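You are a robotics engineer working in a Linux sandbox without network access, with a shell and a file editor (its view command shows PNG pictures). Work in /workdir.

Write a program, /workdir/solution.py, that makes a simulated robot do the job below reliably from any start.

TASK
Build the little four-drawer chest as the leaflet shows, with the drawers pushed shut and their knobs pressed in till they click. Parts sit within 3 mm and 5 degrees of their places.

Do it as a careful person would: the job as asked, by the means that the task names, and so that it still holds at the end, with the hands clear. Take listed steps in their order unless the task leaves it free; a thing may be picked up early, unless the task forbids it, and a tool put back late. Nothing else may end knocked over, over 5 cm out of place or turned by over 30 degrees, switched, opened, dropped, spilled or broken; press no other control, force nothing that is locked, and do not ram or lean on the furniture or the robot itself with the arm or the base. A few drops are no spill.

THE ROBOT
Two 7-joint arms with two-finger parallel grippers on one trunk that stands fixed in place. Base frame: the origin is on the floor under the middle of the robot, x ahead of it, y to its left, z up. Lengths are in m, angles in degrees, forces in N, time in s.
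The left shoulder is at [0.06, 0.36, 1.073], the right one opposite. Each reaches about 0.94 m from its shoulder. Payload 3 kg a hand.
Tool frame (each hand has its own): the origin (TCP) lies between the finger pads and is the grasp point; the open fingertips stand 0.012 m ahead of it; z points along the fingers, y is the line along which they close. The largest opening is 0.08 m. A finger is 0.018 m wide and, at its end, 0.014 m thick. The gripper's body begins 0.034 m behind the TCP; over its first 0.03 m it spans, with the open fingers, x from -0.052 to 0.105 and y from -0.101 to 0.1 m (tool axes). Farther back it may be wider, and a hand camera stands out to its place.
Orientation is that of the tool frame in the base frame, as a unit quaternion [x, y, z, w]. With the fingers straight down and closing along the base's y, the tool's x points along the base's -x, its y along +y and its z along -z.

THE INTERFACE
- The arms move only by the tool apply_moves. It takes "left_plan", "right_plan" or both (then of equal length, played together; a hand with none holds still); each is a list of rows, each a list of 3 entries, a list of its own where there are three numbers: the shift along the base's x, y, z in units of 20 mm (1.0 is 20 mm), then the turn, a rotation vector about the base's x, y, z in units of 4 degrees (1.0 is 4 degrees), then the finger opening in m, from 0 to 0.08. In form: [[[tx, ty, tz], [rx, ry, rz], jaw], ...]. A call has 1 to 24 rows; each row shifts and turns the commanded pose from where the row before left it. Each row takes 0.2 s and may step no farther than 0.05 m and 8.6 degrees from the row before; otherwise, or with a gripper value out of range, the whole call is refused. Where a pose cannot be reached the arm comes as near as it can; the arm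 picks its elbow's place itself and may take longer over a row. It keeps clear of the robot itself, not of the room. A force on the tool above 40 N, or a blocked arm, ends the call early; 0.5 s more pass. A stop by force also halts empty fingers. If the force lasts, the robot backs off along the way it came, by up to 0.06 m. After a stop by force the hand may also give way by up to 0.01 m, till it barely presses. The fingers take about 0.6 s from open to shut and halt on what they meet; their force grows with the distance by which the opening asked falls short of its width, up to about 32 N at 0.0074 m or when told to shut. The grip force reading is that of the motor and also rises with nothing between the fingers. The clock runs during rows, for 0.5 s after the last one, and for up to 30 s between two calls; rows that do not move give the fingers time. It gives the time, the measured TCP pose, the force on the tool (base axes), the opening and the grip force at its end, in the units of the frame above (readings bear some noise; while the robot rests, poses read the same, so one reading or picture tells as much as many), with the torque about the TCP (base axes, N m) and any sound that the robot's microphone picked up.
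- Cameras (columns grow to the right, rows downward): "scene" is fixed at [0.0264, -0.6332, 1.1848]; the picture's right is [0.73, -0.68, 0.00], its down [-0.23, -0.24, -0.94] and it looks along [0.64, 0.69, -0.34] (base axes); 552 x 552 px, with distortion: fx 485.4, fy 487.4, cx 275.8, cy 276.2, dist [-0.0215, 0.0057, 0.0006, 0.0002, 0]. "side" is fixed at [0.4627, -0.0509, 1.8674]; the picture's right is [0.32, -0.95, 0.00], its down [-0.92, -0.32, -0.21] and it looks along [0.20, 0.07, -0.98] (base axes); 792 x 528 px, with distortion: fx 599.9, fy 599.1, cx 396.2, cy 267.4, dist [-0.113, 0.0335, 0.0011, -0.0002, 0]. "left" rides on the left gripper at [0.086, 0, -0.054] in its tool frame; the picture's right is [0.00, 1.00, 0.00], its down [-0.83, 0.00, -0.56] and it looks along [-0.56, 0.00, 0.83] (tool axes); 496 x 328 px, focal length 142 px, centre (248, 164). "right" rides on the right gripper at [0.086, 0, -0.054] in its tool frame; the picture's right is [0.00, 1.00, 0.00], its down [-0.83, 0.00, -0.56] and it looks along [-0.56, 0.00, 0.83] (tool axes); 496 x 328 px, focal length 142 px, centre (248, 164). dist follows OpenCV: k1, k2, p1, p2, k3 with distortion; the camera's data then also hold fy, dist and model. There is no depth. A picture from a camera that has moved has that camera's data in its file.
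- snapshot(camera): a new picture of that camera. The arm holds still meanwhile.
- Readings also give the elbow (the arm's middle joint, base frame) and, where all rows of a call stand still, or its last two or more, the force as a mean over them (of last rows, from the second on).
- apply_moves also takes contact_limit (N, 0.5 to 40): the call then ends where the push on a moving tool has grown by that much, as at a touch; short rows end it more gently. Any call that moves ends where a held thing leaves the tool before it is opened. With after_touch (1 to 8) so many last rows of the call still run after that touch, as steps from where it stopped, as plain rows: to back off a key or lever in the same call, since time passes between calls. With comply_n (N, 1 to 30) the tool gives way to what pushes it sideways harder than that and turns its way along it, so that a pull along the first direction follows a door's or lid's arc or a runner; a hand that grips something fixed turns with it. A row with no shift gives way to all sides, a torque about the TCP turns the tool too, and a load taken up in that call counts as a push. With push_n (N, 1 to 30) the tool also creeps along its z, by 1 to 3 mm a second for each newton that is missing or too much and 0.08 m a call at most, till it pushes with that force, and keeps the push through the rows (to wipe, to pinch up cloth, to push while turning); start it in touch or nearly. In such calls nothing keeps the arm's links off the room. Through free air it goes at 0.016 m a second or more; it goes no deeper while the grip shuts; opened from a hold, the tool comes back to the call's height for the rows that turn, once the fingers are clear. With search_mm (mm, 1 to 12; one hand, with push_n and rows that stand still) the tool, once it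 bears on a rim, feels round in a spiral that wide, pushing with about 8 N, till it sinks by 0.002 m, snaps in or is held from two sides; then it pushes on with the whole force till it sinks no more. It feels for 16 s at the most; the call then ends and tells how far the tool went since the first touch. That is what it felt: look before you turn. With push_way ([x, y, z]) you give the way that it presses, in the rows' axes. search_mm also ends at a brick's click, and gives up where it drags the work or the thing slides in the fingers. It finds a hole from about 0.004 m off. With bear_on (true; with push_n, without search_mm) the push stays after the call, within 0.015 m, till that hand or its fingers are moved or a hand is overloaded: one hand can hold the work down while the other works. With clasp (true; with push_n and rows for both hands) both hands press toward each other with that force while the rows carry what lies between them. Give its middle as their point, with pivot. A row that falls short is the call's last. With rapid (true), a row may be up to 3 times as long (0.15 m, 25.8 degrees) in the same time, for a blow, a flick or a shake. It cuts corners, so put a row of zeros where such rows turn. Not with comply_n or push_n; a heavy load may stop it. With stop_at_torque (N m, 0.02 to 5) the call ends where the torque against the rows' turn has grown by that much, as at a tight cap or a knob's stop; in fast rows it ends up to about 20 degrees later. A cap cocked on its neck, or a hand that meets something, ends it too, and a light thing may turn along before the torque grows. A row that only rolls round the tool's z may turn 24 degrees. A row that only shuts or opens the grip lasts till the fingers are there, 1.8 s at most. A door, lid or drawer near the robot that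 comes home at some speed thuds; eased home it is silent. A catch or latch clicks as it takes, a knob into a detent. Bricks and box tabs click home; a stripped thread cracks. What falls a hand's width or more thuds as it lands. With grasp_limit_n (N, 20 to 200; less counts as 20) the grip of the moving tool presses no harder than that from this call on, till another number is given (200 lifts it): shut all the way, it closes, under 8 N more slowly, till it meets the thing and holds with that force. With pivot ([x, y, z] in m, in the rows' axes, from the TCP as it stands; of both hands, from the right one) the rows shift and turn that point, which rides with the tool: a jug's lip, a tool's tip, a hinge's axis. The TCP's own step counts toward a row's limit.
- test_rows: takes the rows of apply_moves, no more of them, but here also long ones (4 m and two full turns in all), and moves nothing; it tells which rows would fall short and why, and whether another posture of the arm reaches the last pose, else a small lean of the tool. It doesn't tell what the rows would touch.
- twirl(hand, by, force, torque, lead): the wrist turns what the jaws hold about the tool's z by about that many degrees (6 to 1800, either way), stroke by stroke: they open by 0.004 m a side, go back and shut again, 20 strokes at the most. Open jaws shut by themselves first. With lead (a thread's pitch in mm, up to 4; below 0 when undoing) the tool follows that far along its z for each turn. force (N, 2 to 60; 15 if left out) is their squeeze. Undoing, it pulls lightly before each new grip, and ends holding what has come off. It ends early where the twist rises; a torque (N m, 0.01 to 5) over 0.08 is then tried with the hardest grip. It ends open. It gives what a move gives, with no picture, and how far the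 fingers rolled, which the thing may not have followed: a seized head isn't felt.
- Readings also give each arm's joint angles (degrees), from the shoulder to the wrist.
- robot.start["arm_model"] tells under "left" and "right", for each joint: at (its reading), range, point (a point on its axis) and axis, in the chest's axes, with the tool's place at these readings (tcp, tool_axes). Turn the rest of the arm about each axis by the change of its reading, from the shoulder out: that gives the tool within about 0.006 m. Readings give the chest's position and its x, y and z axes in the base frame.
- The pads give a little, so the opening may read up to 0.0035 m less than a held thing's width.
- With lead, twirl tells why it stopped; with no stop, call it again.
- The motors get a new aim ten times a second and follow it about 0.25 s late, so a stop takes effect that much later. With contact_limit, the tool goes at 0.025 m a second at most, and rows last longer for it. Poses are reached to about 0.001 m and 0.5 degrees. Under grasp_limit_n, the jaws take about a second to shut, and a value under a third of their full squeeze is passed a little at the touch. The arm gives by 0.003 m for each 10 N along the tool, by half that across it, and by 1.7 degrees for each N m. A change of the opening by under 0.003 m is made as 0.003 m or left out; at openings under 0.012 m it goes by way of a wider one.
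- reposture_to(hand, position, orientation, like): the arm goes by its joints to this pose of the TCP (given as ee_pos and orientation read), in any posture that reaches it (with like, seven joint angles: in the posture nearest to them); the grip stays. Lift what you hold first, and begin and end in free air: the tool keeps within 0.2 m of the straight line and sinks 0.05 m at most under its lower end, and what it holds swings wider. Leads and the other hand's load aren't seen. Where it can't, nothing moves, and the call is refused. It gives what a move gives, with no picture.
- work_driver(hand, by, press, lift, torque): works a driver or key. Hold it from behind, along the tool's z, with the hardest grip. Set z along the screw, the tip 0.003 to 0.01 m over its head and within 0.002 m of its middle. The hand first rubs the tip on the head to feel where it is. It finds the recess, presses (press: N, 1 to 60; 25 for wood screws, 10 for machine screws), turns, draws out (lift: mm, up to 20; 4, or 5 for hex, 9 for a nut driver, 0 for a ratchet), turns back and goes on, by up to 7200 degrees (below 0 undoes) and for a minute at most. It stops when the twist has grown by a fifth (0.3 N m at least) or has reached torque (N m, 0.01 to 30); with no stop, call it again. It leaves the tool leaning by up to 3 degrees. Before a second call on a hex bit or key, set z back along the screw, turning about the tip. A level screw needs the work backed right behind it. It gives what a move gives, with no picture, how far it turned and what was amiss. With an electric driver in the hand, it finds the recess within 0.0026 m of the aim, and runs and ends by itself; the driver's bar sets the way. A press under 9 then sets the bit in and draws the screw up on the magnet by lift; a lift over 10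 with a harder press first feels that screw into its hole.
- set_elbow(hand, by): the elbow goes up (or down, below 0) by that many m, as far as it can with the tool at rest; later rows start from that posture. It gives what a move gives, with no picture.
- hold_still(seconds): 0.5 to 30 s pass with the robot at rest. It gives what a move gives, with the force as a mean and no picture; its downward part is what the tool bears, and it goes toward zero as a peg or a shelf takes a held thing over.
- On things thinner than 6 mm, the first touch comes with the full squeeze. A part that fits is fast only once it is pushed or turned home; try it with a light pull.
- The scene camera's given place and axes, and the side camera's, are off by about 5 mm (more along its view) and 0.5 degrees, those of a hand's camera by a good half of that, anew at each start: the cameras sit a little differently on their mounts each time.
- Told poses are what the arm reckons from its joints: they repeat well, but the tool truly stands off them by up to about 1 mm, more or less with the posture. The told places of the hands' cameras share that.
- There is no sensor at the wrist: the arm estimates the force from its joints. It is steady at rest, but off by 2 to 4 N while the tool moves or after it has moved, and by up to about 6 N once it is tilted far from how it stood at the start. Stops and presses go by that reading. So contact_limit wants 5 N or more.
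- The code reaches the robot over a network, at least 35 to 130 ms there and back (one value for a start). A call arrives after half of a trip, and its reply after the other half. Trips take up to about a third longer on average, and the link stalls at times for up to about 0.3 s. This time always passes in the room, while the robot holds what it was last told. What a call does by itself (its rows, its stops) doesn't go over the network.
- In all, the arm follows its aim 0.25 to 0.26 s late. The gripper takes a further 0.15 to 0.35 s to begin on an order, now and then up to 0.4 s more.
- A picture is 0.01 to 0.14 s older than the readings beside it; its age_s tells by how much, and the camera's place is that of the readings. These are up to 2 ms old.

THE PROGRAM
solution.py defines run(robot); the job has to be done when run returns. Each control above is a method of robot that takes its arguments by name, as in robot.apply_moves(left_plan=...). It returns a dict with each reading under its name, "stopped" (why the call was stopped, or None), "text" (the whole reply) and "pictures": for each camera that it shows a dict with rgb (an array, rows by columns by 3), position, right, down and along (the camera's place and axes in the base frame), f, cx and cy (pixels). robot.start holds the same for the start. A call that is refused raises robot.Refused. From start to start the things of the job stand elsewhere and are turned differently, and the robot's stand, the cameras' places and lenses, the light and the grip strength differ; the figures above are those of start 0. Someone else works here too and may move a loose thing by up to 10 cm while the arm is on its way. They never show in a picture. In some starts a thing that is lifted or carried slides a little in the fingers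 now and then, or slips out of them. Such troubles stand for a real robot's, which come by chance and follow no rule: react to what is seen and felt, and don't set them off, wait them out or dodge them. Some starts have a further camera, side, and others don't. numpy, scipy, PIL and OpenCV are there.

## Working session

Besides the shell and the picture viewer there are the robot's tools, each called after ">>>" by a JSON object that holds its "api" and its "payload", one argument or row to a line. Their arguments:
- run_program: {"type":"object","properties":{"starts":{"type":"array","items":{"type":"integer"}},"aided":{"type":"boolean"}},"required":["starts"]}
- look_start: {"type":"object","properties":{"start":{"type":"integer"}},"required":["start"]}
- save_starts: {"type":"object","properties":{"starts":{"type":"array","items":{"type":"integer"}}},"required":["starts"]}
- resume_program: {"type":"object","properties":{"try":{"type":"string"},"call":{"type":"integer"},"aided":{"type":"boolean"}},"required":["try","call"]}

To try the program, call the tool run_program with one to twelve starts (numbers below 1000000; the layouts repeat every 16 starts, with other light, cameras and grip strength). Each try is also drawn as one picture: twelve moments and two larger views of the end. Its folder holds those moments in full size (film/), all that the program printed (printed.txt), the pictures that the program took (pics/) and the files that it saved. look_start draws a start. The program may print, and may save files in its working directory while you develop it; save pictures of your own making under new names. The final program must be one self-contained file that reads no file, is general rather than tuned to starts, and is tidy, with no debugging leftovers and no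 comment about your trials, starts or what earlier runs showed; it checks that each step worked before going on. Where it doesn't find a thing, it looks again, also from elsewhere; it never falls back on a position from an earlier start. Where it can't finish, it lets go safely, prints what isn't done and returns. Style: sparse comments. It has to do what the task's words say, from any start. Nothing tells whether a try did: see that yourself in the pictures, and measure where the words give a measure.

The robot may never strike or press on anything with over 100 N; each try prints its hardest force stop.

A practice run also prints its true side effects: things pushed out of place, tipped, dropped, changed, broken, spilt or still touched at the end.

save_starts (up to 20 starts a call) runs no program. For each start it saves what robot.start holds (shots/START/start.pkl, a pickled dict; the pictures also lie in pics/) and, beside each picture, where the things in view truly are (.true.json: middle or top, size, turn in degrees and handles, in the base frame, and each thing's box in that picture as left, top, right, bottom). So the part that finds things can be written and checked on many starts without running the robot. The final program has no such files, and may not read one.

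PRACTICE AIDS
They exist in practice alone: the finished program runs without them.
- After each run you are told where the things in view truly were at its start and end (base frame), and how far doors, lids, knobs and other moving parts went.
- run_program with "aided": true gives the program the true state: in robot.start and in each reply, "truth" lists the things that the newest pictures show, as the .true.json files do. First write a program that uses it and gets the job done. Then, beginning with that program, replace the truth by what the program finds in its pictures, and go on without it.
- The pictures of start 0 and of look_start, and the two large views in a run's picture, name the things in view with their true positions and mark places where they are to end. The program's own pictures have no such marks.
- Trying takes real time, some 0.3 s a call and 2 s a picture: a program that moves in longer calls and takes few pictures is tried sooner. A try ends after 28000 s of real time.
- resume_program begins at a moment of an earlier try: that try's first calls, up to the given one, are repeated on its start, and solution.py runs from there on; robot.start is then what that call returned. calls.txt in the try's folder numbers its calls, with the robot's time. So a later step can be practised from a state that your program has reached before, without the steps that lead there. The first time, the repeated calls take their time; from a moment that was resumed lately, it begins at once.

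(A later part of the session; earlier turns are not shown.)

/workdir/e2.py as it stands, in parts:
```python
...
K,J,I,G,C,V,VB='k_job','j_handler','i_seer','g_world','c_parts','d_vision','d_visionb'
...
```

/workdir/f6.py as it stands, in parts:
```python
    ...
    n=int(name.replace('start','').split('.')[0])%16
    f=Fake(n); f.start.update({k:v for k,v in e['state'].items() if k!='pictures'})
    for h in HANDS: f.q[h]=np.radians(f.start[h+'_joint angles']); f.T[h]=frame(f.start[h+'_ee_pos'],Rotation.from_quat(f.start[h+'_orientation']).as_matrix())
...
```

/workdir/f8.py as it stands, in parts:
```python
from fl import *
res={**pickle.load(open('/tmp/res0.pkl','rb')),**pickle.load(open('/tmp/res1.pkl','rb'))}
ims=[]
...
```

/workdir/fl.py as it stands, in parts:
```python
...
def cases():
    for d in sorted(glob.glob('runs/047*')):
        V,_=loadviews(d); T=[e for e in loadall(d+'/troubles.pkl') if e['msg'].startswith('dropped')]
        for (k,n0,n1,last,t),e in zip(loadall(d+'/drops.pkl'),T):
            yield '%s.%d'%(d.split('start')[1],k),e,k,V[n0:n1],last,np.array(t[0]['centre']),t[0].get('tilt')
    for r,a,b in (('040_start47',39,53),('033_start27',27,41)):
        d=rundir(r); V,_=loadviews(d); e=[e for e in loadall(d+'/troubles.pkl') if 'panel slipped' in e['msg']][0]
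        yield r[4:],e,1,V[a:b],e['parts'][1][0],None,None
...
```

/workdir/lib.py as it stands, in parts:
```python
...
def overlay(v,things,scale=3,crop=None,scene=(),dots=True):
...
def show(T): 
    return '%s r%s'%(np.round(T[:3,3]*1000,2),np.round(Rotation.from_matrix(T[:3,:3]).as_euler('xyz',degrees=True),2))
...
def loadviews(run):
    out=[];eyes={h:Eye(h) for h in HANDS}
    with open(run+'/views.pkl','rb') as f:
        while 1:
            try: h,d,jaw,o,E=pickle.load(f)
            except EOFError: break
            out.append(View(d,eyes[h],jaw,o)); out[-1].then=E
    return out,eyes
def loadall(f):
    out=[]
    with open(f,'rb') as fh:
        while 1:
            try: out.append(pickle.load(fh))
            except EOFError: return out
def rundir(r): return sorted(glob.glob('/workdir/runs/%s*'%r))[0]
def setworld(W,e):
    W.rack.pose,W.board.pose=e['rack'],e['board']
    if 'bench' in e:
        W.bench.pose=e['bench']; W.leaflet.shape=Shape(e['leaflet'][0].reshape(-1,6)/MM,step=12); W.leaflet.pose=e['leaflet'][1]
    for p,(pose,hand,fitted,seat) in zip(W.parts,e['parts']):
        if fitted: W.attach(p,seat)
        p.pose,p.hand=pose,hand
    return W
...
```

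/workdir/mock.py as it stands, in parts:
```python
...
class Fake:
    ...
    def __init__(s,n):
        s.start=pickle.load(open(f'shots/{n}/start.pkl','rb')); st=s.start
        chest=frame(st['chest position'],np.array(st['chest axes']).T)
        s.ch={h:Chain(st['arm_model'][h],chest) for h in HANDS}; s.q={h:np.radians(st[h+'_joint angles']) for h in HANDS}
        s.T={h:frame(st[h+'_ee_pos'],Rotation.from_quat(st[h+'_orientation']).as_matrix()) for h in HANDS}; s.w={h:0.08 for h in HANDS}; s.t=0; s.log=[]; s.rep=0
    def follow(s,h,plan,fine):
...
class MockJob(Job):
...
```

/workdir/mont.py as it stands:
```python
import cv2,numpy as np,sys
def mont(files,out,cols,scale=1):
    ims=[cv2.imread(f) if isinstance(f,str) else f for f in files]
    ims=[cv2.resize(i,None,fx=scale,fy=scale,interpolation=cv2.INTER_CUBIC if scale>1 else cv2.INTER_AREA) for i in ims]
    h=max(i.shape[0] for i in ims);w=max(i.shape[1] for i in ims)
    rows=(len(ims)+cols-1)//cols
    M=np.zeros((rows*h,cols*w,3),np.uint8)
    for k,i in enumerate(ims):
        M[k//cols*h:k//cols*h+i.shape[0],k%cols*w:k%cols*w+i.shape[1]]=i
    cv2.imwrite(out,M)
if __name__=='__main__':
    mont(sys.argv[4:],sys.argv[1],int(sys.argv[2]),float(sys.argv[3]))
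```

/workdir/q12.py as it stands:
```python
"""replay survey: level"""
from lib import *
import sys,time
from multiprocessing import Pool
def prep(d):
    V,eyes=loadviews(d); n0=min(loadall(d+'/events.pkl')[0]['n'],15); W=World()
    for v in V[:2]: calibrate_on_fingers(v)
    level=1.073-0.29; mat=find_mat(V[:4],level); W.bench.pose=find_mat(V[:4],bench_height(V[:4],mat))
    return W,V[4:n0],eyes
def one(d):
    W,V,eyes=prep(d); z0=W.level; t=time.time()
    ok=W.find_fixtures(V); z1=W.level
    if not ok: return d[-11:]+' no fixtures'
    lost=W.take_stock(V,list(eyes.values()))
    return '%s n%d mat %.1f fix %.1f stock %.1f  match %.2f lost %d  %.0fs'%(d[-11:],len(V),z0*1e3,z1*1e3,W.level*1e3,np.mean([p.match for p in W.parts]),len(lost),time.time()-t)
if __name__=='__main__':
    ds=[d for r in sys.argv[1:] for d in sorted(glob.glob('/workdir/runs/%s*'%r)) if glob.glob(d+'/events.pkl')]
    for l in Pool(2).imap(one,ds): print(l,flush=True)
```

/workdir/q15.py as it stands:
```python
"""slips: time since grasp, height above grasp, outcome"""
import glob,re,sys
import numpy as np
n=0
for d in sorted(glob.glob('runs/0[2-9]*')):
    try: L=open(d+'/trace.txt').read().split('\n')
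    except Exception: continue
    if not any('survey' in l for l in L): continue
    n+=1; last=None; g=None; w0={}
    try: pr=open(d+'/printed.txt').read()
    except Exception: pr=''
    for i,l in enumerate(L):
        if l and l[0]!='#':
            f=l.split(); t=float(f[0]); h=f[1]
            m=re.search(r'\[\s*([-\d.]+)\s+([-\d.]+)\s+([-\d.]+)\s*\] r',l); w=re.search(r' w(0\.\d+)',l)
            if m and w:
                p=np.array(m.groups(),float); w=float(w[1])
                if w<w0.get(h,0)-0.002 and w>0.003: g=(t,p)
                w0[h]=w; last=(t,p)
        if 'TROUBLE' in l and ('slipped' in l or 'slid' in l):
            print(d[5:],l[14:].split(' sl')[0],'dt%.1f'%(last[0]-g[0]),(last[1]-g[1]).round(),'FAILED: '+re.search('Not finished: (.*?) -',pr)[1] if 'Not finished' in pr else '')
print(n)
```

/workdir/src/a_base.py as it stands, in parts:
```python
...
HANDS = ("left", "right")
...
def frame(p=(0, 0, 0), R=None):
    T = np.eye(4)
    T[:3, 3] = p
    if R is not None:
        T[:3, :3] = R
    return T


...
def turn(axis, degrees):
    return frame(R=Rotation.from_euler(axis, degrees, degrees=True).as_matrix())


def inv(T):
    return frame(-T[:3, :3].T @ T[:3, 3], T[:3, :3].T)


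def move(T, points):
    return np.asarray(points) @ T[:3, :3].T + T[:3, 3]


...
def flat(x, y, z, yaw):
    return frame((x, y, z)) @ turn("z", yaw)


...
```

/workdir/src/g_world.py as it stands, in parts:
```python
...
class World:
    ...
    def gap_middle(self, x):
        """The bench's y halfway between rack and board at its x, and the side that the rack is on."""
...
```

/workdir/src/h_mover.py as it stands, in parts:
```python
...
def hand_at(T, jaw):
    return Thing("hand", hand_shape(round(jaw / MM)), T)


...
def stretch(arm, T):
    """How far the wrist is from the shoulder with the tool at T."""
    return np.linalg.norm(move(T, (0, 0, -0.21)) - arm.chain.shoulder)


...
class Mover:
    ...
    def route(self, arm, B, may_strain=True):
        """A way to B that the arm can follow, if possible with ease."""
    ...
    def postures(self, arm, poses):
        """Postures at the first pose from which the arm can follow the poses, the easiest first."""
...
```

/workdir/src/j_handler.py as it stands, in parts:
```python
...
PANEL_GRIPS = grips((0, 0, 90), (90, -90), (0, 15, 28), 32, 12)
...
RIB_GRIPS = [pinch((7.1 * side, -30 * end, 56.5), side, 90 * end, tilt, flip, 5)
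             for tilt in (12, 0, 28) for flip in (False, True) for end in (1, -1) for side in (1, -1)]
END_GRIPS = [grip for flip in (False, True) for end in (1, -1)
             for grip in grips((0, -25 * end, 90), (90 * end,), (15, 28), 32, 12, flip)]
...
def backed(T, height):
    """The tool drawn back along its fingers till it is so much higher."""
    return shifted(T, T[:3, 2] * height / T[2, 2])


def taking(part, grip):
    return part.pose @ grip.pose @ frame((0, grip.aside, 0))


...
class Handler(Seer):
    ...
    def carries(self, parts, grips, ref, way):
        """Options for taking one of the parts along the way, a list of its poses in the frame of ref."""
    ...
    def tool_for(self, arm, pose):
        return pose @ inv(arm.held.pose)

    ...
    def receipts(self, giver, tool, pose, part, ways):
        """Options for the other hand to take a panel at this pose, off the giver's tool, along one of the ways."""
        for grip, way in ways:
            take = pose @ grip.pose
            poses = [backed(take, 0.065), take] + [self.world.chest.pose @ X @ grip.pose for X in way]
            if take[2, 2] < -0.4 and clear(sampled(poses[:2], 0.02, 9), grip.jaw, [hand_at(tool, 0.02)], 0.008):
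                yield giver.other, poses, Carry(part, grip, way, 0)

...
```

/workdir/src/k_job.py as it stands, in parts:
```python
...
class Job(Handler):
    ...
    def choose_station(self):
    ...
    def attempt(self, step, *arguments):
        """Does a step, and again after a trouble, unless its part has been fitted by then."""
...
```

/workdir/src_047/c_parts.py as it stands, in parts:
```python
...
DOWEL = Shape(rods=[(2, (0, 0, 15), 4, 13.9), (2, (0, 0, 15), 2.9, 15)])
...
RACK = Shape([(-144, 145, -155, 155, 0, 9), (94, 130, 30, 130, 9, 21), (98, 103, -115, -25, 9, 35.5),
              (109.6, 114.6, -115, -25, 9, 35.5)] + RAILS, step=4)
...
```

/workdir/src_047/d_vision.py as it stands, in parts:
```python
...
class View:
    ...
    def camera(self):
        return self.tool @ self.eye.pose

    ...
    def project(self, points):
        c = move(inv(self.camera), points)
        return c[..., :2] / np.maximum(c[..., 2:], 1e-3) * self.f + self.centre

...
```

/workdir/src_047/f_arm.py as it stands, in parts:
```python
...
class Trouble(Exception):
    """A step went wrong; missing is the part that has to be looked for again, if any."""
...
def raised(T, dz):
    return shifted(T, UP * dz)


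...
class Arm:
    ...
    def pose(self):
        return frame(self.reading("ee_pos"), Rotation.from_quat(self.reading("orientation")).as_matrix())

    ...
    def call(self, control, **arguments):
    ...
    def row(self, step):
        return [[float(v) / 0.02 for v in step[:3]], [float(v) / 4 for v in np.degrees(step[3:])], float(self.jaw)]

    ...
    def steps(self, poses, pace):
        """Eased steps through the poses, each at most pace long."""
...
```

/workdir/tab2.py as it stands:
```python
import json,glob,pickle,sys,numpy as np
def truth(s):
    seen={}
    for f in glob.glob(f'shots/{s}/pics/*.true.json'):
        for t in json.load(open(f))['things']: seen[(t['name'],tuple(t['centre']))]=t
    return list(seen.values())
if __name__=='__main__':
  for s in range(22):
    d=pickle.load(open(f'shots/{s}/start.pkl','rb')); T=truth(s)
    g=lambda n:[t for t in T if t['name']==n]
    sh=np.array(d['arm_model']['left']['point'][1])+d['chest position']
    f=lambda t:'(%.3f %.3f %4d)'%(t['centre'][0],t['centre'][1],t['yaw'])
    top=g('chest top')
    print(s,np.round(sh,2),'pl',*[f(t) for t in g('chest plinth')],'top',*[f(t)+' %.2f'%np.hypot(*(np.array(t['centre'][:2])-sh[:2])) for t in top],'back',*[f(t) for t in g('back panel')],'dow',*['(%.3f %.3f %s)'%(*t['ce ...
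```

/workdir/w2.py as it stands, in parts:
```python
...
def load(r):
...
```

```bash
cd /workdir; export OMP_NUM_THREADS=1; cat > f9.py <<'E'
from mock import *
import mock,fl
res={**pickle.load(open('/tmp/res0.pkl','rb')),**pickle.load(open('/tmp/res1.pkl','rb'))}
for i,(name,e,k,views,last,c,tilt) in enumerate(fl.cases()):
    if name not in sys.argv[1:]: continue
    n=int(name.replace('start','').split('.')[0])%16
    f=Fake(n); f.start.update({k:v for k,v in e['state'].items() if k!='pictures'})
    for h in HANDS: f.q[h]=np.radians(f.start[h+'_joint angles']); f.T[h]=frame(f.start[h+'_ee_pos'],Rotation.from_quat(f.start[h+'_orientation']).as_matrix())
    j=MockJob(f); W=setworld(j.world,e); part=W.parts[k]; part.pose=res[name]
    print(show(W.bench.pose),W.gap_middle(0.1),[a.chain.shoulder for a in j.arms])
    ways=[(g,[raised(part.seat,0.026),part.seat]) for g in PANEL_GRIPS+END_GRIPS]
    bench,y=W.bench,W.gap_middle(0.1)[0]
    for gi,grip in enumerate(RIB_GRIPS):
        T=taking(part,grip)
        if T[2,2]>0: continue
        print(gi,[ (a.hand[0],round(stretch(a,T),2),len(j.postures(a,[backed(T,0.045),T]))) for a in j.arms])
        for yaw,lean,hand in itertools.product((0,35,-35,70,-70),(45,60),(1,-1)):
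            side=np.sign(grip.pose[0,3]); X=flat(0.08,y,0.17,90*hand*side+yaw)@turn('y',-side*lean)
            for arm,poses,carry in j.carries([part],[grip],bench,[X]):
                if arm.hand==HANDS[hand<0]:
                    on=list(j.receipts(arm,poses[-1],bench.pose@X,part,ways))
                    if on: print('    ',yaw,lean,arm.hand,len(on),[len(j.postures(t,w)) for t,w,_ in on],len(j.postures(arm,poses)))
E
python3 f9.py start47 | head -70
```

```text
[594.91   0.39 740.22] r[ 0.    0.   -0.06] (np.float64(-0.00806317721941277), np.float64(1.0)) [array([0.0597  , 0.3601  , 1.073106]), array([ 0.0597  , -0.3599  ,  1.073106])]
0 [('l', np.float64(0.69), 2), ('r', np.float64(0.77), 4)]
2 [('l', np.float64(0.81), 0), ('r', np.float64(0.88), 0)]
4 [('l', np.float64(0.69), 3), ('r', np.float64(0.77), 4)]
6 [('l', np.float64(0.81), 0), ('r', np.float64(0.88), 0)]
8 [('l', np.float64(0.72), 2), ('r', np.float64(0.8), 3)]
10 [('l', np.float64(0.78), 2), ('r', np.float64(0.85), 0)]
     0 45 left 4 [1, 0, 0, 0] 0
     0 60 left 4 [0, 0, 0, 0] 0
     35 45 left 4 [0, 0, 0, 0] 0
     35 60 left 4 [0, 0, 0, 0] 0
     -35 45 left 4 [0, 0, 0, 0] 0
     -35 60 left 4 [0, 0, 0, 0] 2
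     70 45 left 4 [0, 0, 0, 0] 2
     70 60 left 4 [0, 0, 0, 0] 0
     -70 45 left 4 [2, 0, 2, 0] 0
     -70 60 left 4 [0, 0, 0, 0] 2
12 [('l', np.float64(0.72), 3), ('r', np.float64(0.8), 4)]
14 [('l', np.float64(0.78), 2), ('r', np.float64(0.85), 0)]
     0 45 left 4 [1, 0, 0, 0] 0
     0 60 left 4 [0, 0, 0, 0] 0
     35 45 left 4 [0, 0, 0, 0] 0
     35 60 left 4 [0, 0, 0, 0] 1
     -35 45 left 4 [0, 0, 0, 0] 0
     -35 60 left 4 [0, 0, 0, 0] 0
     70 45 left 4 [0, 0, 0, 0] 2
     70 60 left 4 [0, 0, 0, 0] 2
     -70 45 left 4 [2, 0, 2, 0] 0
     -70 60 left 4 [0, 0, 0, 0] 0
16 [('l', np.float64(0.64), 2), ('r', np.float64(0.73), 4)]
18 [('l', np.float64(0.87), 0), ('r', np.float64(0.94), 0)]
20 [('l', np.float64(0.64), 3), ('r', np.float64(0.73), 3)]
22 [('l', np.float64(0.87), 0), ('r', np.float64(0.94), 0)]
```

```bash
cd /workdir; export OMP_NUM_THREADS=1; python3 q15.py 2>&1 | cut -c1-200 | tail -40; cat > f10.py <<'E'
from mock import *
import mock,fl
res={**pickle.load(open('/tmp/res0.pkl','rb')),**pickle.load(open('/tmp/res1.pkl','rb'))}
for i,(name,e,k,views,last,c,tilt) in enumerate(fl.cases()):
    if name not in sys.argv[1:]: continue
    W=setworld(World(),e); part=W.parts[k]; part.pose=res[name]
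    for gi,g in enumerate(RIB_GRIPS[:8]):
        T=taking(part,g)
        if T[2,2]>0: continue
        P=move(inv(W.rack.pose)@T,hand_at(T,g.jaw).shape.points); print(name,gi,'lowest',(P[P[:,2].argmin()]*1e3).round(),[i for i,b in enumerate(RACK.boxes) if ((P>b[:,0]-.001)&(P<b[:,1]+.001)).all(1).any()])
E
python3 f10.py 14.3 7.3; grep -n "^RAILS" -A3 src/b_shapes.py src/c_parts.py
```

```text
026_start12 top dt2.5 [ 1. -0. 12.] FAILED: the right hand did not get to its place
027_start12 middle panel dt2.5 [ 0. -0. 11.] FAILED: no way to take a knob
027_start12 top dt2.5 [-0. -0. 11.] FAILED: no way to take a knob
027_start14 top dt2.5 [-0. -0. 12.] 
027_start14 drawer dt0.9 [0. 0. 0.] 
027_start5 middle panel dt2.7 [-0.  0. 12.] 
027_start5 middle panel dt2.7 [ 0.  0. 12.] 
027_start5 back panel dt2.6 [-0.  0. 12.] 
027_start5 top dt2.6 [-0. -0. 11.] 
030_start20 right side panel dt2.6 [ 0. -0. 12.] 
030_start24 right side panel dt2.6 [-0.  0. 12.] FAILED: the dowel was not found
033_start27 left side panel dt0.0 [0. 0. 0.] FAILED: the left side panel was not found
040_start33 drawer dt2.5 [-0.  0. 12.] FAILED: no way to take a drawer
040_start42 drawer dt1.0 [0. 0. 0.] FAILED: the knob was not found
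040_start44 dowel dt2.7 [-0. -0. 12.] 
040_start44 drawer dt2.6 [-0.  0. 11.] 
040_start47 dowel dt2.5 [-0. -0. 12.] FAILED: the left side panel was not found
040_start47 left side panel dt2.5 [ 1. -0. 12.] FAILED: the left side panel was not found
044_start39 drawer has dt18.4 [-210.  239.   15.] FAILED: the knob was not found
044_start39 knob dt38.3 [-29. 374.  18.] FAILED: the knob was not found
044_start41 right side panel dt2.6 [ 0.  1. 12.] FAILED: the right side panel was not found
044_start41 right side panel dt2.7 [ 0.  0. 12.] FAILED: the right side panel was not found
044_start46 drawer has dt10.4 [-238.  236.   13.] FAILED: the drawer was not found
045_start48 top dt2.7 [-0.  0. 12.] 
046_start55 right side panel dt2.6 [ 0. -0. 13.] 
046_start56 drawer dt1.0 [-0.  0.  0.] 
046_start56 drawer dt4.4 [-32.  -1.  42.] 
50
14.3 0 lowest [ -15. -105.   33.] [7]
14.3 2 lowest [-16. -50.  34.] [7]
14.3 4 lowest [ -15. -105.   33.] [7]
14.3 6 lowest [-16. -50.  34.] [7]
7.3 1 lowest [  12. -108.   33.] [8]
7.3 3 lowest [ 12. -53.  33.] [8]
7.3 5 lowest [  12. -108.   33.] [8]
7.3 7 lowest [ 12. -53.  33.] [8]
src/c_parts.py:22:RAILS = [(x + a, x + b, -123, -44, 9, 35) for x in (-99, -34, 31.5) for a, b in ((-12, -6.5), (6.5, 12))]
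src/c_parts.py-23-RACK = Shape([(-144, 145, -155, 155, 0, 9), (94, 130, 30, 130, 9, 21), (98, 103, -115, -25, 9, 35.5),
src/c_parts.py-24-              (109.6, 114.6, -115, -25, 9, 35.5)] + RAILS, step=4)
src/c_parts.py-25-BOARD = Shape([(-138, 138, -123.5, 123.5, 0, 9)], step=4)
```

```bash
cd /workdir; export OMP_NUM_THREADS=1; sed -i 's/-123, -44, 9, 35) for x/-123, -44, 9, 21) for x/' src/c_parts.py; grep -n "^RAILS" src/c_parts.py; python3 q12.py 045 046; (python3 f6.py 0 > /tmp/a0.txt 2>&1 & python3 f6.py 1 > /tmp/a1.txt 2>&1; wait); cat /tmp/a0.txt /tmp/a1.txt | cut -c1-250; cat w11.py
```

```text
22:RAILS = [(x + a, x + b, -123, -44, 9, 21) for x in (-99, -34, 31.5) for a, b in ((-12, -6.5), (6.5, 12))]
045_start48 n11 mat 741.0 fix 740.0 stock 739.7  match 0.77 lost 0  23s
045_start51 n11 mat 741.0 fix 739.8 stock 739.2  match 0.72 lost 0  24s
045_start52 n11 mat 741.0 fix 739.2 stock 738.9  match 0.76 lost 1  24s
045_start55 n11 mat 745.0 fix 739.9 stock 739.7  match 0.74 lost 0  25s
045_start62 n11 mat 745.0 fix 739.4 stock 739.5  match 0.73 lost 0  24s
046_start55 n11 mat 745.0 fix 739.8 stock 740.2  match 0.74 lost 0  24s
046_start56 n11 mat 745.0 fix 739.8 stock 739.8  match 0.70 lost 0  24s
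046_start57 n11 mat 745.0 fix 740.2 stock 740.4  match 0.73 lost 0  24s
046_start61 n11 mat 745.0 fix 739.8 stock 739.4  match 0.72 lost 0  23s
0.1 90: FAIL no way to fit the left side panel 0s
0.3 0: L:midd OK 0s
12.3 37: FAIL no way to fit the middle panel 1s
14.3 74: L:midd R:midd* OK 2s
2.2 17: FAIL no way to fit the right side panel 0s
2.4 90: R:back* OK 1s
7.2 0: L:righ OK 0s
7.4 99: FAIL no way to fit the back panel 0s
9.4 36: FAIL no way to fit the back panel 0s
start27 None: FAIL no way to fit the left side panel 0s
0.2 0: L:righ OK 1s
0.4 85: FAIL no way to fit the back panel 0s
14.2 0: R:righ OK 0s
14.4 0: L:back OK 0s
2.3 90: FAIL no way to fit the middle panel 1s
7.1 56: R:left L:left OK 1s
7.3 73: L:midd R:midd OK 1s
9.3 0: L:midd OK 1s
start47 None: FAIL no way to fit the left side panel 3s
"""overlay events: w11.py RUN n n n  (view numbers): the estimate after the event"""
from lib import *
import sys
d=rundir(sys.argv[1]); V,eyes=loadviews(d); E=loadall(d+'/events.pkl'); ims=[]
for n in map(int,sys.argv[2:]):
    e=[e for e in E if e['n']==n][0]; W=setworld(World(),e); v=V[n]; v.eye.pose=e['eye']; p=W.parts[e['i']]; p.pose=e['after']
    ims.append(overlay(v,[p],3,(110,390,60,290),W.scene))
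while len(ims)%2: ims.append(ims[0]*0)
cv2.imwrite('/tmp/a.png',np.vstack([np.hstack(ims[i:i+2]) for i in range(0,len(ims),2)]))
```

```bash
cd /workdir; export OMP_NUM_THREADS=1; cat > f11.py <<'E'
from lib import *
d=rundir('046_start61'); V,eyes=loadviews(d); E=loadall(d+'/events.pkl'); ims=[]
for e in E:
    if e['i'] in (4,5,6,7) and e['kind']=='sight':
        W=setworld(World(),e); v=V[e['n']]; v.eye.pose=e['eye']
        c=move(W.rack.pose,(-0.034,-0.085,0.02)); px=v.project(c[None])[0]; dist=np.linalg.norm(v.camera[:3,3]-c)
        if 60<px[0]<436 and 50<px[1]<278 and dist<0.3:
            print(e['n'],px,dist); ims.append(overlay(v,[W.rack],4,(int(px[0])-70,int(px[0])+70,int(px[1])-50,int(px[1])+50),W.scene))
ims=[cv2.resize(i,(560,400)) for i in ims[::2][:4]]
while len(ims)%2: ims.append(ims[0]*0)
cv2.imwrite('/tmp/a.png',np.vstack([np.hstack(ims[i:i+2]) for i in range(0,len(ims),2)]))
E
python3 f11.py
```

```text
45 [343.58057817 152.97949089] 0.248243610622056
46 [351.81205407 161.64960744] 0.23515479916156573
62 [408.54289529 161.22684408] 0.21876623375664336
63 [427.16672986 173.49071869] 0.20861644614805672
```

View /tmp/a.png

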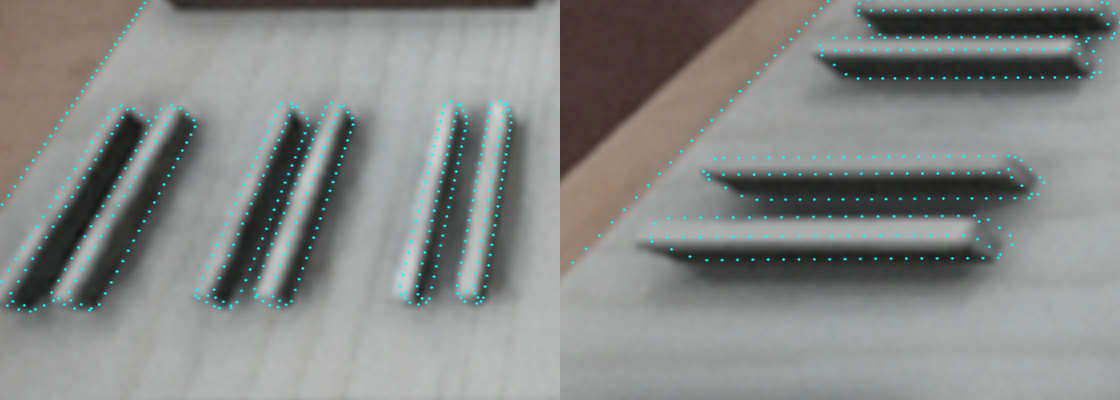

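```bash
cd /workdir; export OMP_NUM_THREADS=1; cat build.py; (cat x0.py; cat <<'E'

# a deliberate drop of the middle panel on its way, to practise the recovery
_lower=Handler.lower; _done=[]
def _drop(self,arm,seat,depth,corner=None):
    part=arm.held; W=self.world; k=W.panels.index(part)
    if k!=2 or _done: return _lower(self,arm,seat,depth,corner)
    _done.append(1)
    way=self.route(arm,self.tool_for(arm,W.chest.pose@raised(seat,depth+0.018))); steps=arm.steps(way,0.03)
    z=np.cumsum([s[2] for s in steps]); n=int(z.argmax())-1
    rows=[arm.row(s) for s in steps[:n]]; arm.jaw=0.02; rows+=[arm.row(s) for s in steps[n:n+4]]
    arm.held=None
    for i in range(0,len(rows),24): arm.call('apply_moves',**{arm.hand+'_plan':rows[i:i+24]})
    part.pose,part.hand=arm.pose@part.pose,None
    raise Trouble('the middle panel slipped',part)
Handler.lower=_drop
def _b(self):
    self.attempt(self.find_bench); self.attempt(self.survey); self.choose_station(); self.attempt(self.bring_plinth)
    for panel in self.world.panels[:3]: self.attempt(self.fit_panel,panel)
Job.build=_b
E
) > x3.py; python3 build.py x3.py
```

```text
import glob,sys
if len(sys.argv)>1:
    s=''.join(open(f).read() for f in sorted(glob.glob('/workdir/src/[a-z]_*.py')))+open('/workdir/devlib.py').read()+'\n'+open(sys.argv[1]).read()
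else:
    s=''.join(open(f).read() for f in sorted(glob.glob('/workdir/src/[a-z]_*.py')))
compile(s,'solution.py','exec')
open('/workdir/solution.py','w').write(s)
```

>>> {"api": "run_program", "payload": {
  "starts": [14,7],
  "aided": true
}}

```text
start 14: the program ran to its end; ended at 313 s after 257 calls; force stops 0; side effects: none; picture: runs/048_start14/film.png
truly, at the start (base frame, m): chest plinth middle [0.761, -0.018, 0.751], turned -100.0 degrees; left side panel middle [0.63, 0.371, 0.801], turned -89.0 degrees; right side panel middle [0.631, 0.247, 0.801], turned -89.0 degrees; middle panel middle [0.627, 0.309, 0.801], turned -89.0 degrees; back panel middle [0.644, 0.169, 0.797], turned 1.0 degrees; dowel middle [0.633, 0.095, 0.755], turned 133.0 degrees; dowel middle [0.661, 0.107, 0.755], turned -144.0 degrees; chest top middle [0.781, 0.306, 0.768], turned 89.0 degrees; small drawer middle [0.782, -0.171, 0.771], turned -90.0 degrees; small drawer middle [0.782, -0.244, 0.771], turned -90.0 degrees; small drawer middle [0.782, -0.317, 0.771], turned -90.0 degrees; small drawer middle [0.782, -0.39, 0.771], turned -90.0 degrees; drawer knob middle [0.656, -0.17, 0.758], turned -90.0 degrees; drawer knob middle [0.656, -0.243, 0.758], turned -90.0 degrees; drawer knob middle [0.656, -0.316, 0.758], turned -90.0 degrees; drawer knob middle [0.656, -0.389, 0.758], turned -90.0 degrees
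truly, at the end (base frame, m): chest plinth middle [0.679, 0.023, 0.751], turned -89.0 degrees; left side panel middle [0.681, 0.087, 0.806], turned -89.0 degrees; right side panel middle [0.683, -0.041, 0.806], turned -89.0 degrees; middle panel middle [0.676, 0.023, 0.806], turned -89.0 degrees; back panel middle [0.644, 0.169, 0.797], turned 1.0 degrees; dowel middle [0.592, -0.163, 0.755], turned 134.0 degrees; dowel middle [0.7, -0.198, 0.764], turned -145.0 degrees; chest top middle [0.781, 0.307, 0.768], turned 89.0 degrees; small drawer middle [0.782, -0.17, 0.771], turned -90.0 degrees; small drawer middle [0.782, -0.243, 0.771], turned -90.0 degrees; small drawer middle [0.782, -0.316, 0.771], turned -90.0 degrees; small drawer middle [0.782, -0.389, 0.771], turned -90.0 degrees; drawer knob middle [0.656, -0.17, 0.758], turned -90.0 degrees; drawer knob middle [0.656, -0.243, 0.758], turned -90.0 degrees; drawer knob middle [0.656, -0.316, 0.758], turned -90.0 degrees; drawer knob middle [0.656, -0.389, 0.758], turned -90.0 degrees
_be16 ey67 g_p190 pan222 pan253 trouble: the middle panel slipped
pan304

start 7: the program ran to its end; ended at 653 s after 656 calls; force stops 0; side effects: none; picture: runs/048_start7/film.png
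truly, at the start (base frame, m): chest plinth middle [0.825, 0.044, 0.751], turned -88.0 degrees; left side panel middle [0.68, 0.422, 0.801], turned -90.0 degrees; right side panel middle [0.68, 0.298, 0.801], turned -90.0 degrees; middle panel middle [0.677, 0.36, 0.801], turned -90.0 degrees; back panel middle [0.692, 0.22, 0.797], turned 0.0 degrees; dowel middle [0.774, 0.16, 0.755], turned 43.0 degrees; dowel middle [0.686, 0.199, 0.764], turned -132.0 degrees; chest top middle [0.872, 0.327, 0.768], turned 174.0 degrees; small drawer middle [0.832, -0.121, 0.771], turned -90.0 degrees; small drawer middle [0.832, -0.194, 0.771], turned -90.0 degrees; small drawer middle [0.832, -0.267, 0.771], turned -90.0 degrees; small drawer middle [0.832, -0.34, 0.771], turned -90.0 degrees; drawer knob middle [0.706, -0.12, 0.758], turned -90.0 degrees; drawer knob middle [0.706, -0.193, 0.758], turned -90.0 degrees; drawer knob middle [0.706, -0.266, 0.758], turned -90.0 degrees; drawer knob middle [0.706, -0.339, 0.758], turned -90.0 degrees
truly, at the end (base frame, m): chest plinth middle [0.825, 0.044, 0.751], turned -88.0 degrees; left side panel middle [0.68, 0.422, 0.801], turned -90.0 degrees; right side panel middle [0.68, 0.298, 0.801], turned -90.0 degrees; middle panel middle [0.677, 0.36, 0.801], turned -90.0 degrees; back panel middle [0.692, 0.22, 0.797], turned 0.0 degrees; dowel middle [0.76, 0.163, 0.744], turned 76.0 degrees; dowel middle [0.686, 0.199, 0.764], turned -132.0 degrees; chest top middle [0.872, 0.327, 0.768], turned 174.0 degrees; small drawer middle [0.832, -0.121, 0.771], turned -90.0 degrees; small drawer middle [0.832, -0.194, 0.771], turned -90.0 degrees; small drawer middle [0.832, -0.267, 0.771], turned -90.0 degrees; small drawer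 middle [0.832, -0.34, 0.771], turned -90.0 degrees; drawer knob middle [0.706, -0.12, 0.758], turned -90.0 degrees; drawer knob middle [0.706, -0.193, 0.758], turned -90.0 degrees; drawer knob middle [0.706, -0.266, 0.758], turned -90.0 degrees; drawer knob middle [0.706, -0.339, 0.758], turned -90.0 degrees
_be15 ey65 trouble: the fingers missed the dowel
trouble: the dowel was not found
trouble: the dowel was not found
trouble: the dowel was not found
trouble: the dowel was not found
Not finished: the dowel was not found - not fitted: left side panel, right side panel, middle panel, back panel, dowel, dowel, top, drawer, drawer, drawer, drawer, knob, knob, knob, knob
```

```bash
cd /workdir; cat tv.py; python3 tv.py 048_start7 60 100 all | cut -c1-220 | head -60; echo; python3 tv.py 048_start14 255 305 q | cut -c1-200 | head -50
```

```text
"""compact trace: tv.py run t0 t1 [all]"""
import sys,re,glob
d=sorted(glob.glob('runs/%s*'%sys.argv[1]))[0]; t0,t1=float(sys.argv[2]),float(sys.argv[3]); t=0; full=len(sys.argv)>4
L=open(d+'/trace.txt').read().split('\n'); 
def sq(l):
    l=re.sub(r'\s+',' ',l).replace('[ ','[').replace(' ]',']').replace("'",'').replace('apply ','').replace('contact_limit','cl')
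    l=re.sub(r', push_way: \[.*?\]','',l); l=re.sub(r'stopped in row (\d+) \(\w+ hand\): the force on the tool changed.*',r'TOUCH\1',l)
    l=re.sub(r'(\d)\.([ \]])',r'\1\2',l).replace('w0.0','w').replace('r[0 0 ','r[').replace('r[-0 0 ','r[').replace(' side panel','').replace(' panel','')
    l=re.sub(r'the \w+ tool went since the first touch: ','went',l).replace('push_n','p').replace('search_mm','S').replace('r[0 -0 ','r[').replace('r[-0 -0 ','r[').replace(' TRUE',' T').replace('# sight','#S').replace('# held','#H')
    return l[:150]
for i,l in enumerate(L):
    if not l: continue
    l,_,q=l.partition(' @')
    if sys.argv[-1]=='q': l=re.sub(r' F\[.*','',l)+' '+q.replace(', ',' ')
    l=re.sub(r'(\| )?hardest press of base[^|]*(\| )?','',l)
    if l[0]!='#': t=float(l.split()[0])
    if t0<=t<=t1:
        nxt=L[i+1] if i+1<len(L) else ''
        plain=l[0]!='#' and '{' not in l and re.search(r'w0\.\d+ *$',l)
        if full or not plain or '{' in nxt: print(sq(l))
61.0 r n14 [826.2 -253.1 915.4] r[-180 14.8 -179.6] F[-0.4 0.4 -0.6] w800 
64.6 r n14 [795.1 -293.1 914.8] r[179.8 -0.1 110.4] F[1.3 -0.9 0] w800 
# # bring_plinth
93.4 r n19 [409.8 -358.6 1089.9] r[-179.9 0.2 -179.8] F[1.2 0.7 -0.1] w800 
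98.9 l n24 [757.2 134.3 816.3] r[-179.9 36 -120.1] F[0.5 -0.1 -1.9] w243 
#S v15 dowel m0.71 [774.5 161 740] r[0] T[-0.5 -1 -0]

257.1 l n12 [627.5 309.1 895.4] r[-179.9 -0.1 -179.2] e[23 30 135] q[30 20 -25 123 13 40 -3]
#S v42 middle m0.90 [627.5 309.3 748.9] r[-89.4] T[-0.5 -0.3 0.1] 
258.7 l n5 [627.6 309 875.2] r[-179.9 -0.1 -179.2] e[24 30 134] q[29 22 -24 123 15 38 -4]
#S v43 middle m0.85 [627.9 309.2 748.9] r[-89.4] T[-0.9 -0.2 0.1] 
261.1 l n8 {cl: 6} [627.7 308.7 839.3] r[-179.9 -0.1 -179.2] e[26 29 132] q[28 27 -22 122 18 34 -6]
262.3 l n1 [627.8 308.7 839.4] r[-179.9 -0.2 -179.7] e[26 29 132] q[28 27 -22 122 18 34 -6]
263.3 l n2 [627.8 308.7 839.4] r[-179.9 -0.2 -179.7] e[26 29 132] q[28 27 -22 122 18 34 -6]
264.9 l n5 [627.6 309.3 851.5] r[-179.9 -0.1 -179.7] e[25 29 133] q[28 25 -22 123 16 35 -6]
267.8 l n8 [628.9 299.8 966] r[-179.9 0.2 -179.8] e[20 32 137] q[31 12 -26 121 7 48 1]
# TROUBLE the middle slipped 
269.2 l n4 [629.5 299.8 1006.6] r[-179.9 0.2 -179.8] e[18 33 137] q[31 9 -26 118 5 54 3]
272.0 l n7 [629.1 299.3 1001.1] r[179.6 9.9 179.7] e[17 34 138] q[32 5 -26 127 1 39 5]
276.1 l n12 [639.4 308.8 895.1] r[-179.9 -0 -179.8] e[24 30 134] q[30 22 -26 120 14 41 -5]
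#S v45 middle m0.93 [638.4 309.5 748.9] r[-90.3] T[-0.4 -0.5 0.1] 
277.8 l n5 [638.3 309.9 875.5] r[-179.9 0 179.7] e[25 29 133] q[29 24 -25 120 16 39 -6]
#S v46 middle m0.84 [638.6 309.8 748.9] r[-90.4] T[-0.6 -0.8 0.1] 
280.2 l n8 {cl: 6} [638.5 309.7 839.6] r[-179.9 0 179.7] e[27 29 132] q[28 28 -22 120 18 35 -8]
281.4 l n1 [638.3 309.6 839.5] r[-179.9 0 179.7] e[27 29 132] q[28 28 -22 120 18 35 -8]
282.3 l n2 [638.4 309.6 839.5] r[-179.9 0 179.7] e[27 29 132] q[28 28 -22 120 18 35 -8]
283.9 l n5 [638.1 309.8 851.3] r[-179.9 0 179.7] e[26 29 132] q[28 27 -23 120 18 36 -7]
289.9 l n24 [677 21.7 890.7] r[179.9 0 -179.3] e[27 20 126] q[43 40 -18 89 14 53 22]
291.0 l n3 [676.7 21.2 871.1] r[179.9 0 -179.3] e[27 19 126] q[43 42 -18 89 15 51 21]
#H v47 middle m0.70 off [-0.2 -0 -0.8] r[-0 0.1 -0] T[-1.1 -0.7 0.6] 
#S v47 plinth m0.72 [681 21.9 740.2] r[-89.4] T[-1 0.1 -0.2] 
292.5 l n1 [677.3 22 863.2] r[179.9 0.1 -179.3] e[28 19 125] q[43 43 -17 89 15 51 21]
#H v48 middle m0.70 off [-0.2 -0 -0.6] r[0 0.1 0] T[-0.5 -1.1 0.4] 
#S v48 plinth m0.75 [680.9 21.8 740.4] r[-89.4] T[-0.9 0.2 -0.4] 
294.8 l n1 [677.1 27.3 861.8] r[-175.2 1.3 -179.3] e[28 20 126] q[40 40 -15 93 19 45 17]
296.1 l n3 {cl: 5} [677.8 26.3 852.5] r[-175.2 1.2 -179.3] e[28 20 126] q[40 42 -15 93 19 45 17]
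298.9 l n11 {p: 6} [675.7 23.5 844.8] r[180 -0.2 -179.3] e[28 19 124] q[42 44 -16 89 15 49 21]
300.0 l n3 {p: 12} [675.9 22.9 844.5] r[179.8 0 -179.2] e[28 19 124] q[42 44 -16 89 15 49 21]
302.4 l n1 [676.5 23.9 844.4] r[179.8 0 -179.2] e[28 19 125] q[42 44 -16 89 15 49 21]
303.2 l n1 [676.5 23.8 844.4] r[179.8 0 -179.2] e[28 19 125] q[42 44 -16 89 15 49 21]
304.5 l n4 [676 24.6 878.7] r[179.8 0.1 -179.1] e[27 20 126] q[43 41 -17 90 14 52 22]
#S v49 plinth m0.74 [679.7 23.1 740.4] r[-89.3] T[-0.7 -0.1 -0.4] 
```

```bash
cd /workdir; python3 tv.py 048_start7 93 125 all | cut -c1-220 | head -40; python3 - <<'E'
from lib import *
d=rundir('048_start7'); V,eyes=loadviews(d); E=loadall(d+'/events.pkl'); ims=[]
for n in (15,16,17):
    es=[e for e in E if e['n']==n]; e=es[0] if es else e
    W=setworld(World(),e); v=V[n]; v.eye.pose=e['eye']; p=W.parts[e['i']]; p.pose=e['after']
    px=v.project(move(p.pose,DOWEL.middle)[None])[0]
    ims.append(cv2.resize(overlay(v,[p],4,(int(px[0])-60,int(px[0])+60,int(px[1])-50,int(px[1])+50),W.scene),(480,400)))
cv2.imwrite('/tmp/a.png',np.hstack(ims))
E
```

```text
93.4 r n19 [409.8 -358.6 1089.9] r[-179.9 0.2 -179.8] F[1.2 0.7 -0.1] w800 
98.9 l n24 [757.2 134.3 816.3] r[-179.9 36 -120.1] F[0.5 -0.1 -1.9] w243 
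#S v15 dowel m0.71 [774.5 161 740] r[0] T[-0.5 -1 -0]
100.8 l n5 [767 148.1 792.6] r[-179.9 36 -120.1] F[-0.7 1.2 -0.8] w243 
#S v16 dowel m0.61 [779 167.9 740] r[0] T[-5 -7.9 0]
101.8 l n1 [771.5 155.3 791.9] r[-179.9 36 -120.1] F[-0.2 0.5 -1.6] w243 
#S v17 dowel m0.56 [779.1 168 740.1] r[0] T[-5.1 -8 -0.1]
# test l n2 left hand would fall short: row 2 (row 2: joint 2, 7 at its end (1 is at the shoulder); short by 0.002 m and 2
104.5 l n9 [771.6 155 792.2] r[-153.1 24.7 -69.1] F[-0.4 0.9 -1.4] w243 
107.0 l n9 [771.3 155.4 791.9] r[179.9 36.1 -120] F[-1 -0.5 -1.3] w243 
107.8 l n1 [766.7 163.5 786.2] r[180 36 -119.8] F[-0.5 0.3 -1.3] w243 
109.1 l n4 {cl: 6} [772.4 173.7 771] r[179.9 36 -119.8] F[-0.2 0.2 0.7] w243 
110.1 l n1 [772.4 173.6 771.1] r[-180 36.1 -119.8] F[-0.2 0.1 0.8] w000 
111.0 l n2 [772.4 173.6 771] r[-180 36.1 -119.8] F[-0.2 0.1 0.7] w000 
112.2 l n1 [772.4 173.6 771] r[-180 36.1 -119.8] F[-0.2 0.2 0.8] w240 
# TROUBLE the fingers missed the dowel
113.5 l n4 [761.4 153.7 803.3] r[-180 36 -119.6] F[-0.5 -0.7 -0.3] w240 
115.3 l set_e n0 {hand: left, by: 0.25} [761.2 153.2 803.6] r[-180 36.1 -119.8] F[-1 0 -0.6] w240 left hand out of reach, approached as far as the arm
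120.9 l n24 [772 171.6 900.4] r[-179.9 10 120] F[-0.6 -0.4 0] w800 
121.7 l n1 [772.1 171.7 900.4] r[-179.9 10 120.1] F[-0.6 -0.4 -0.1] w800 
```

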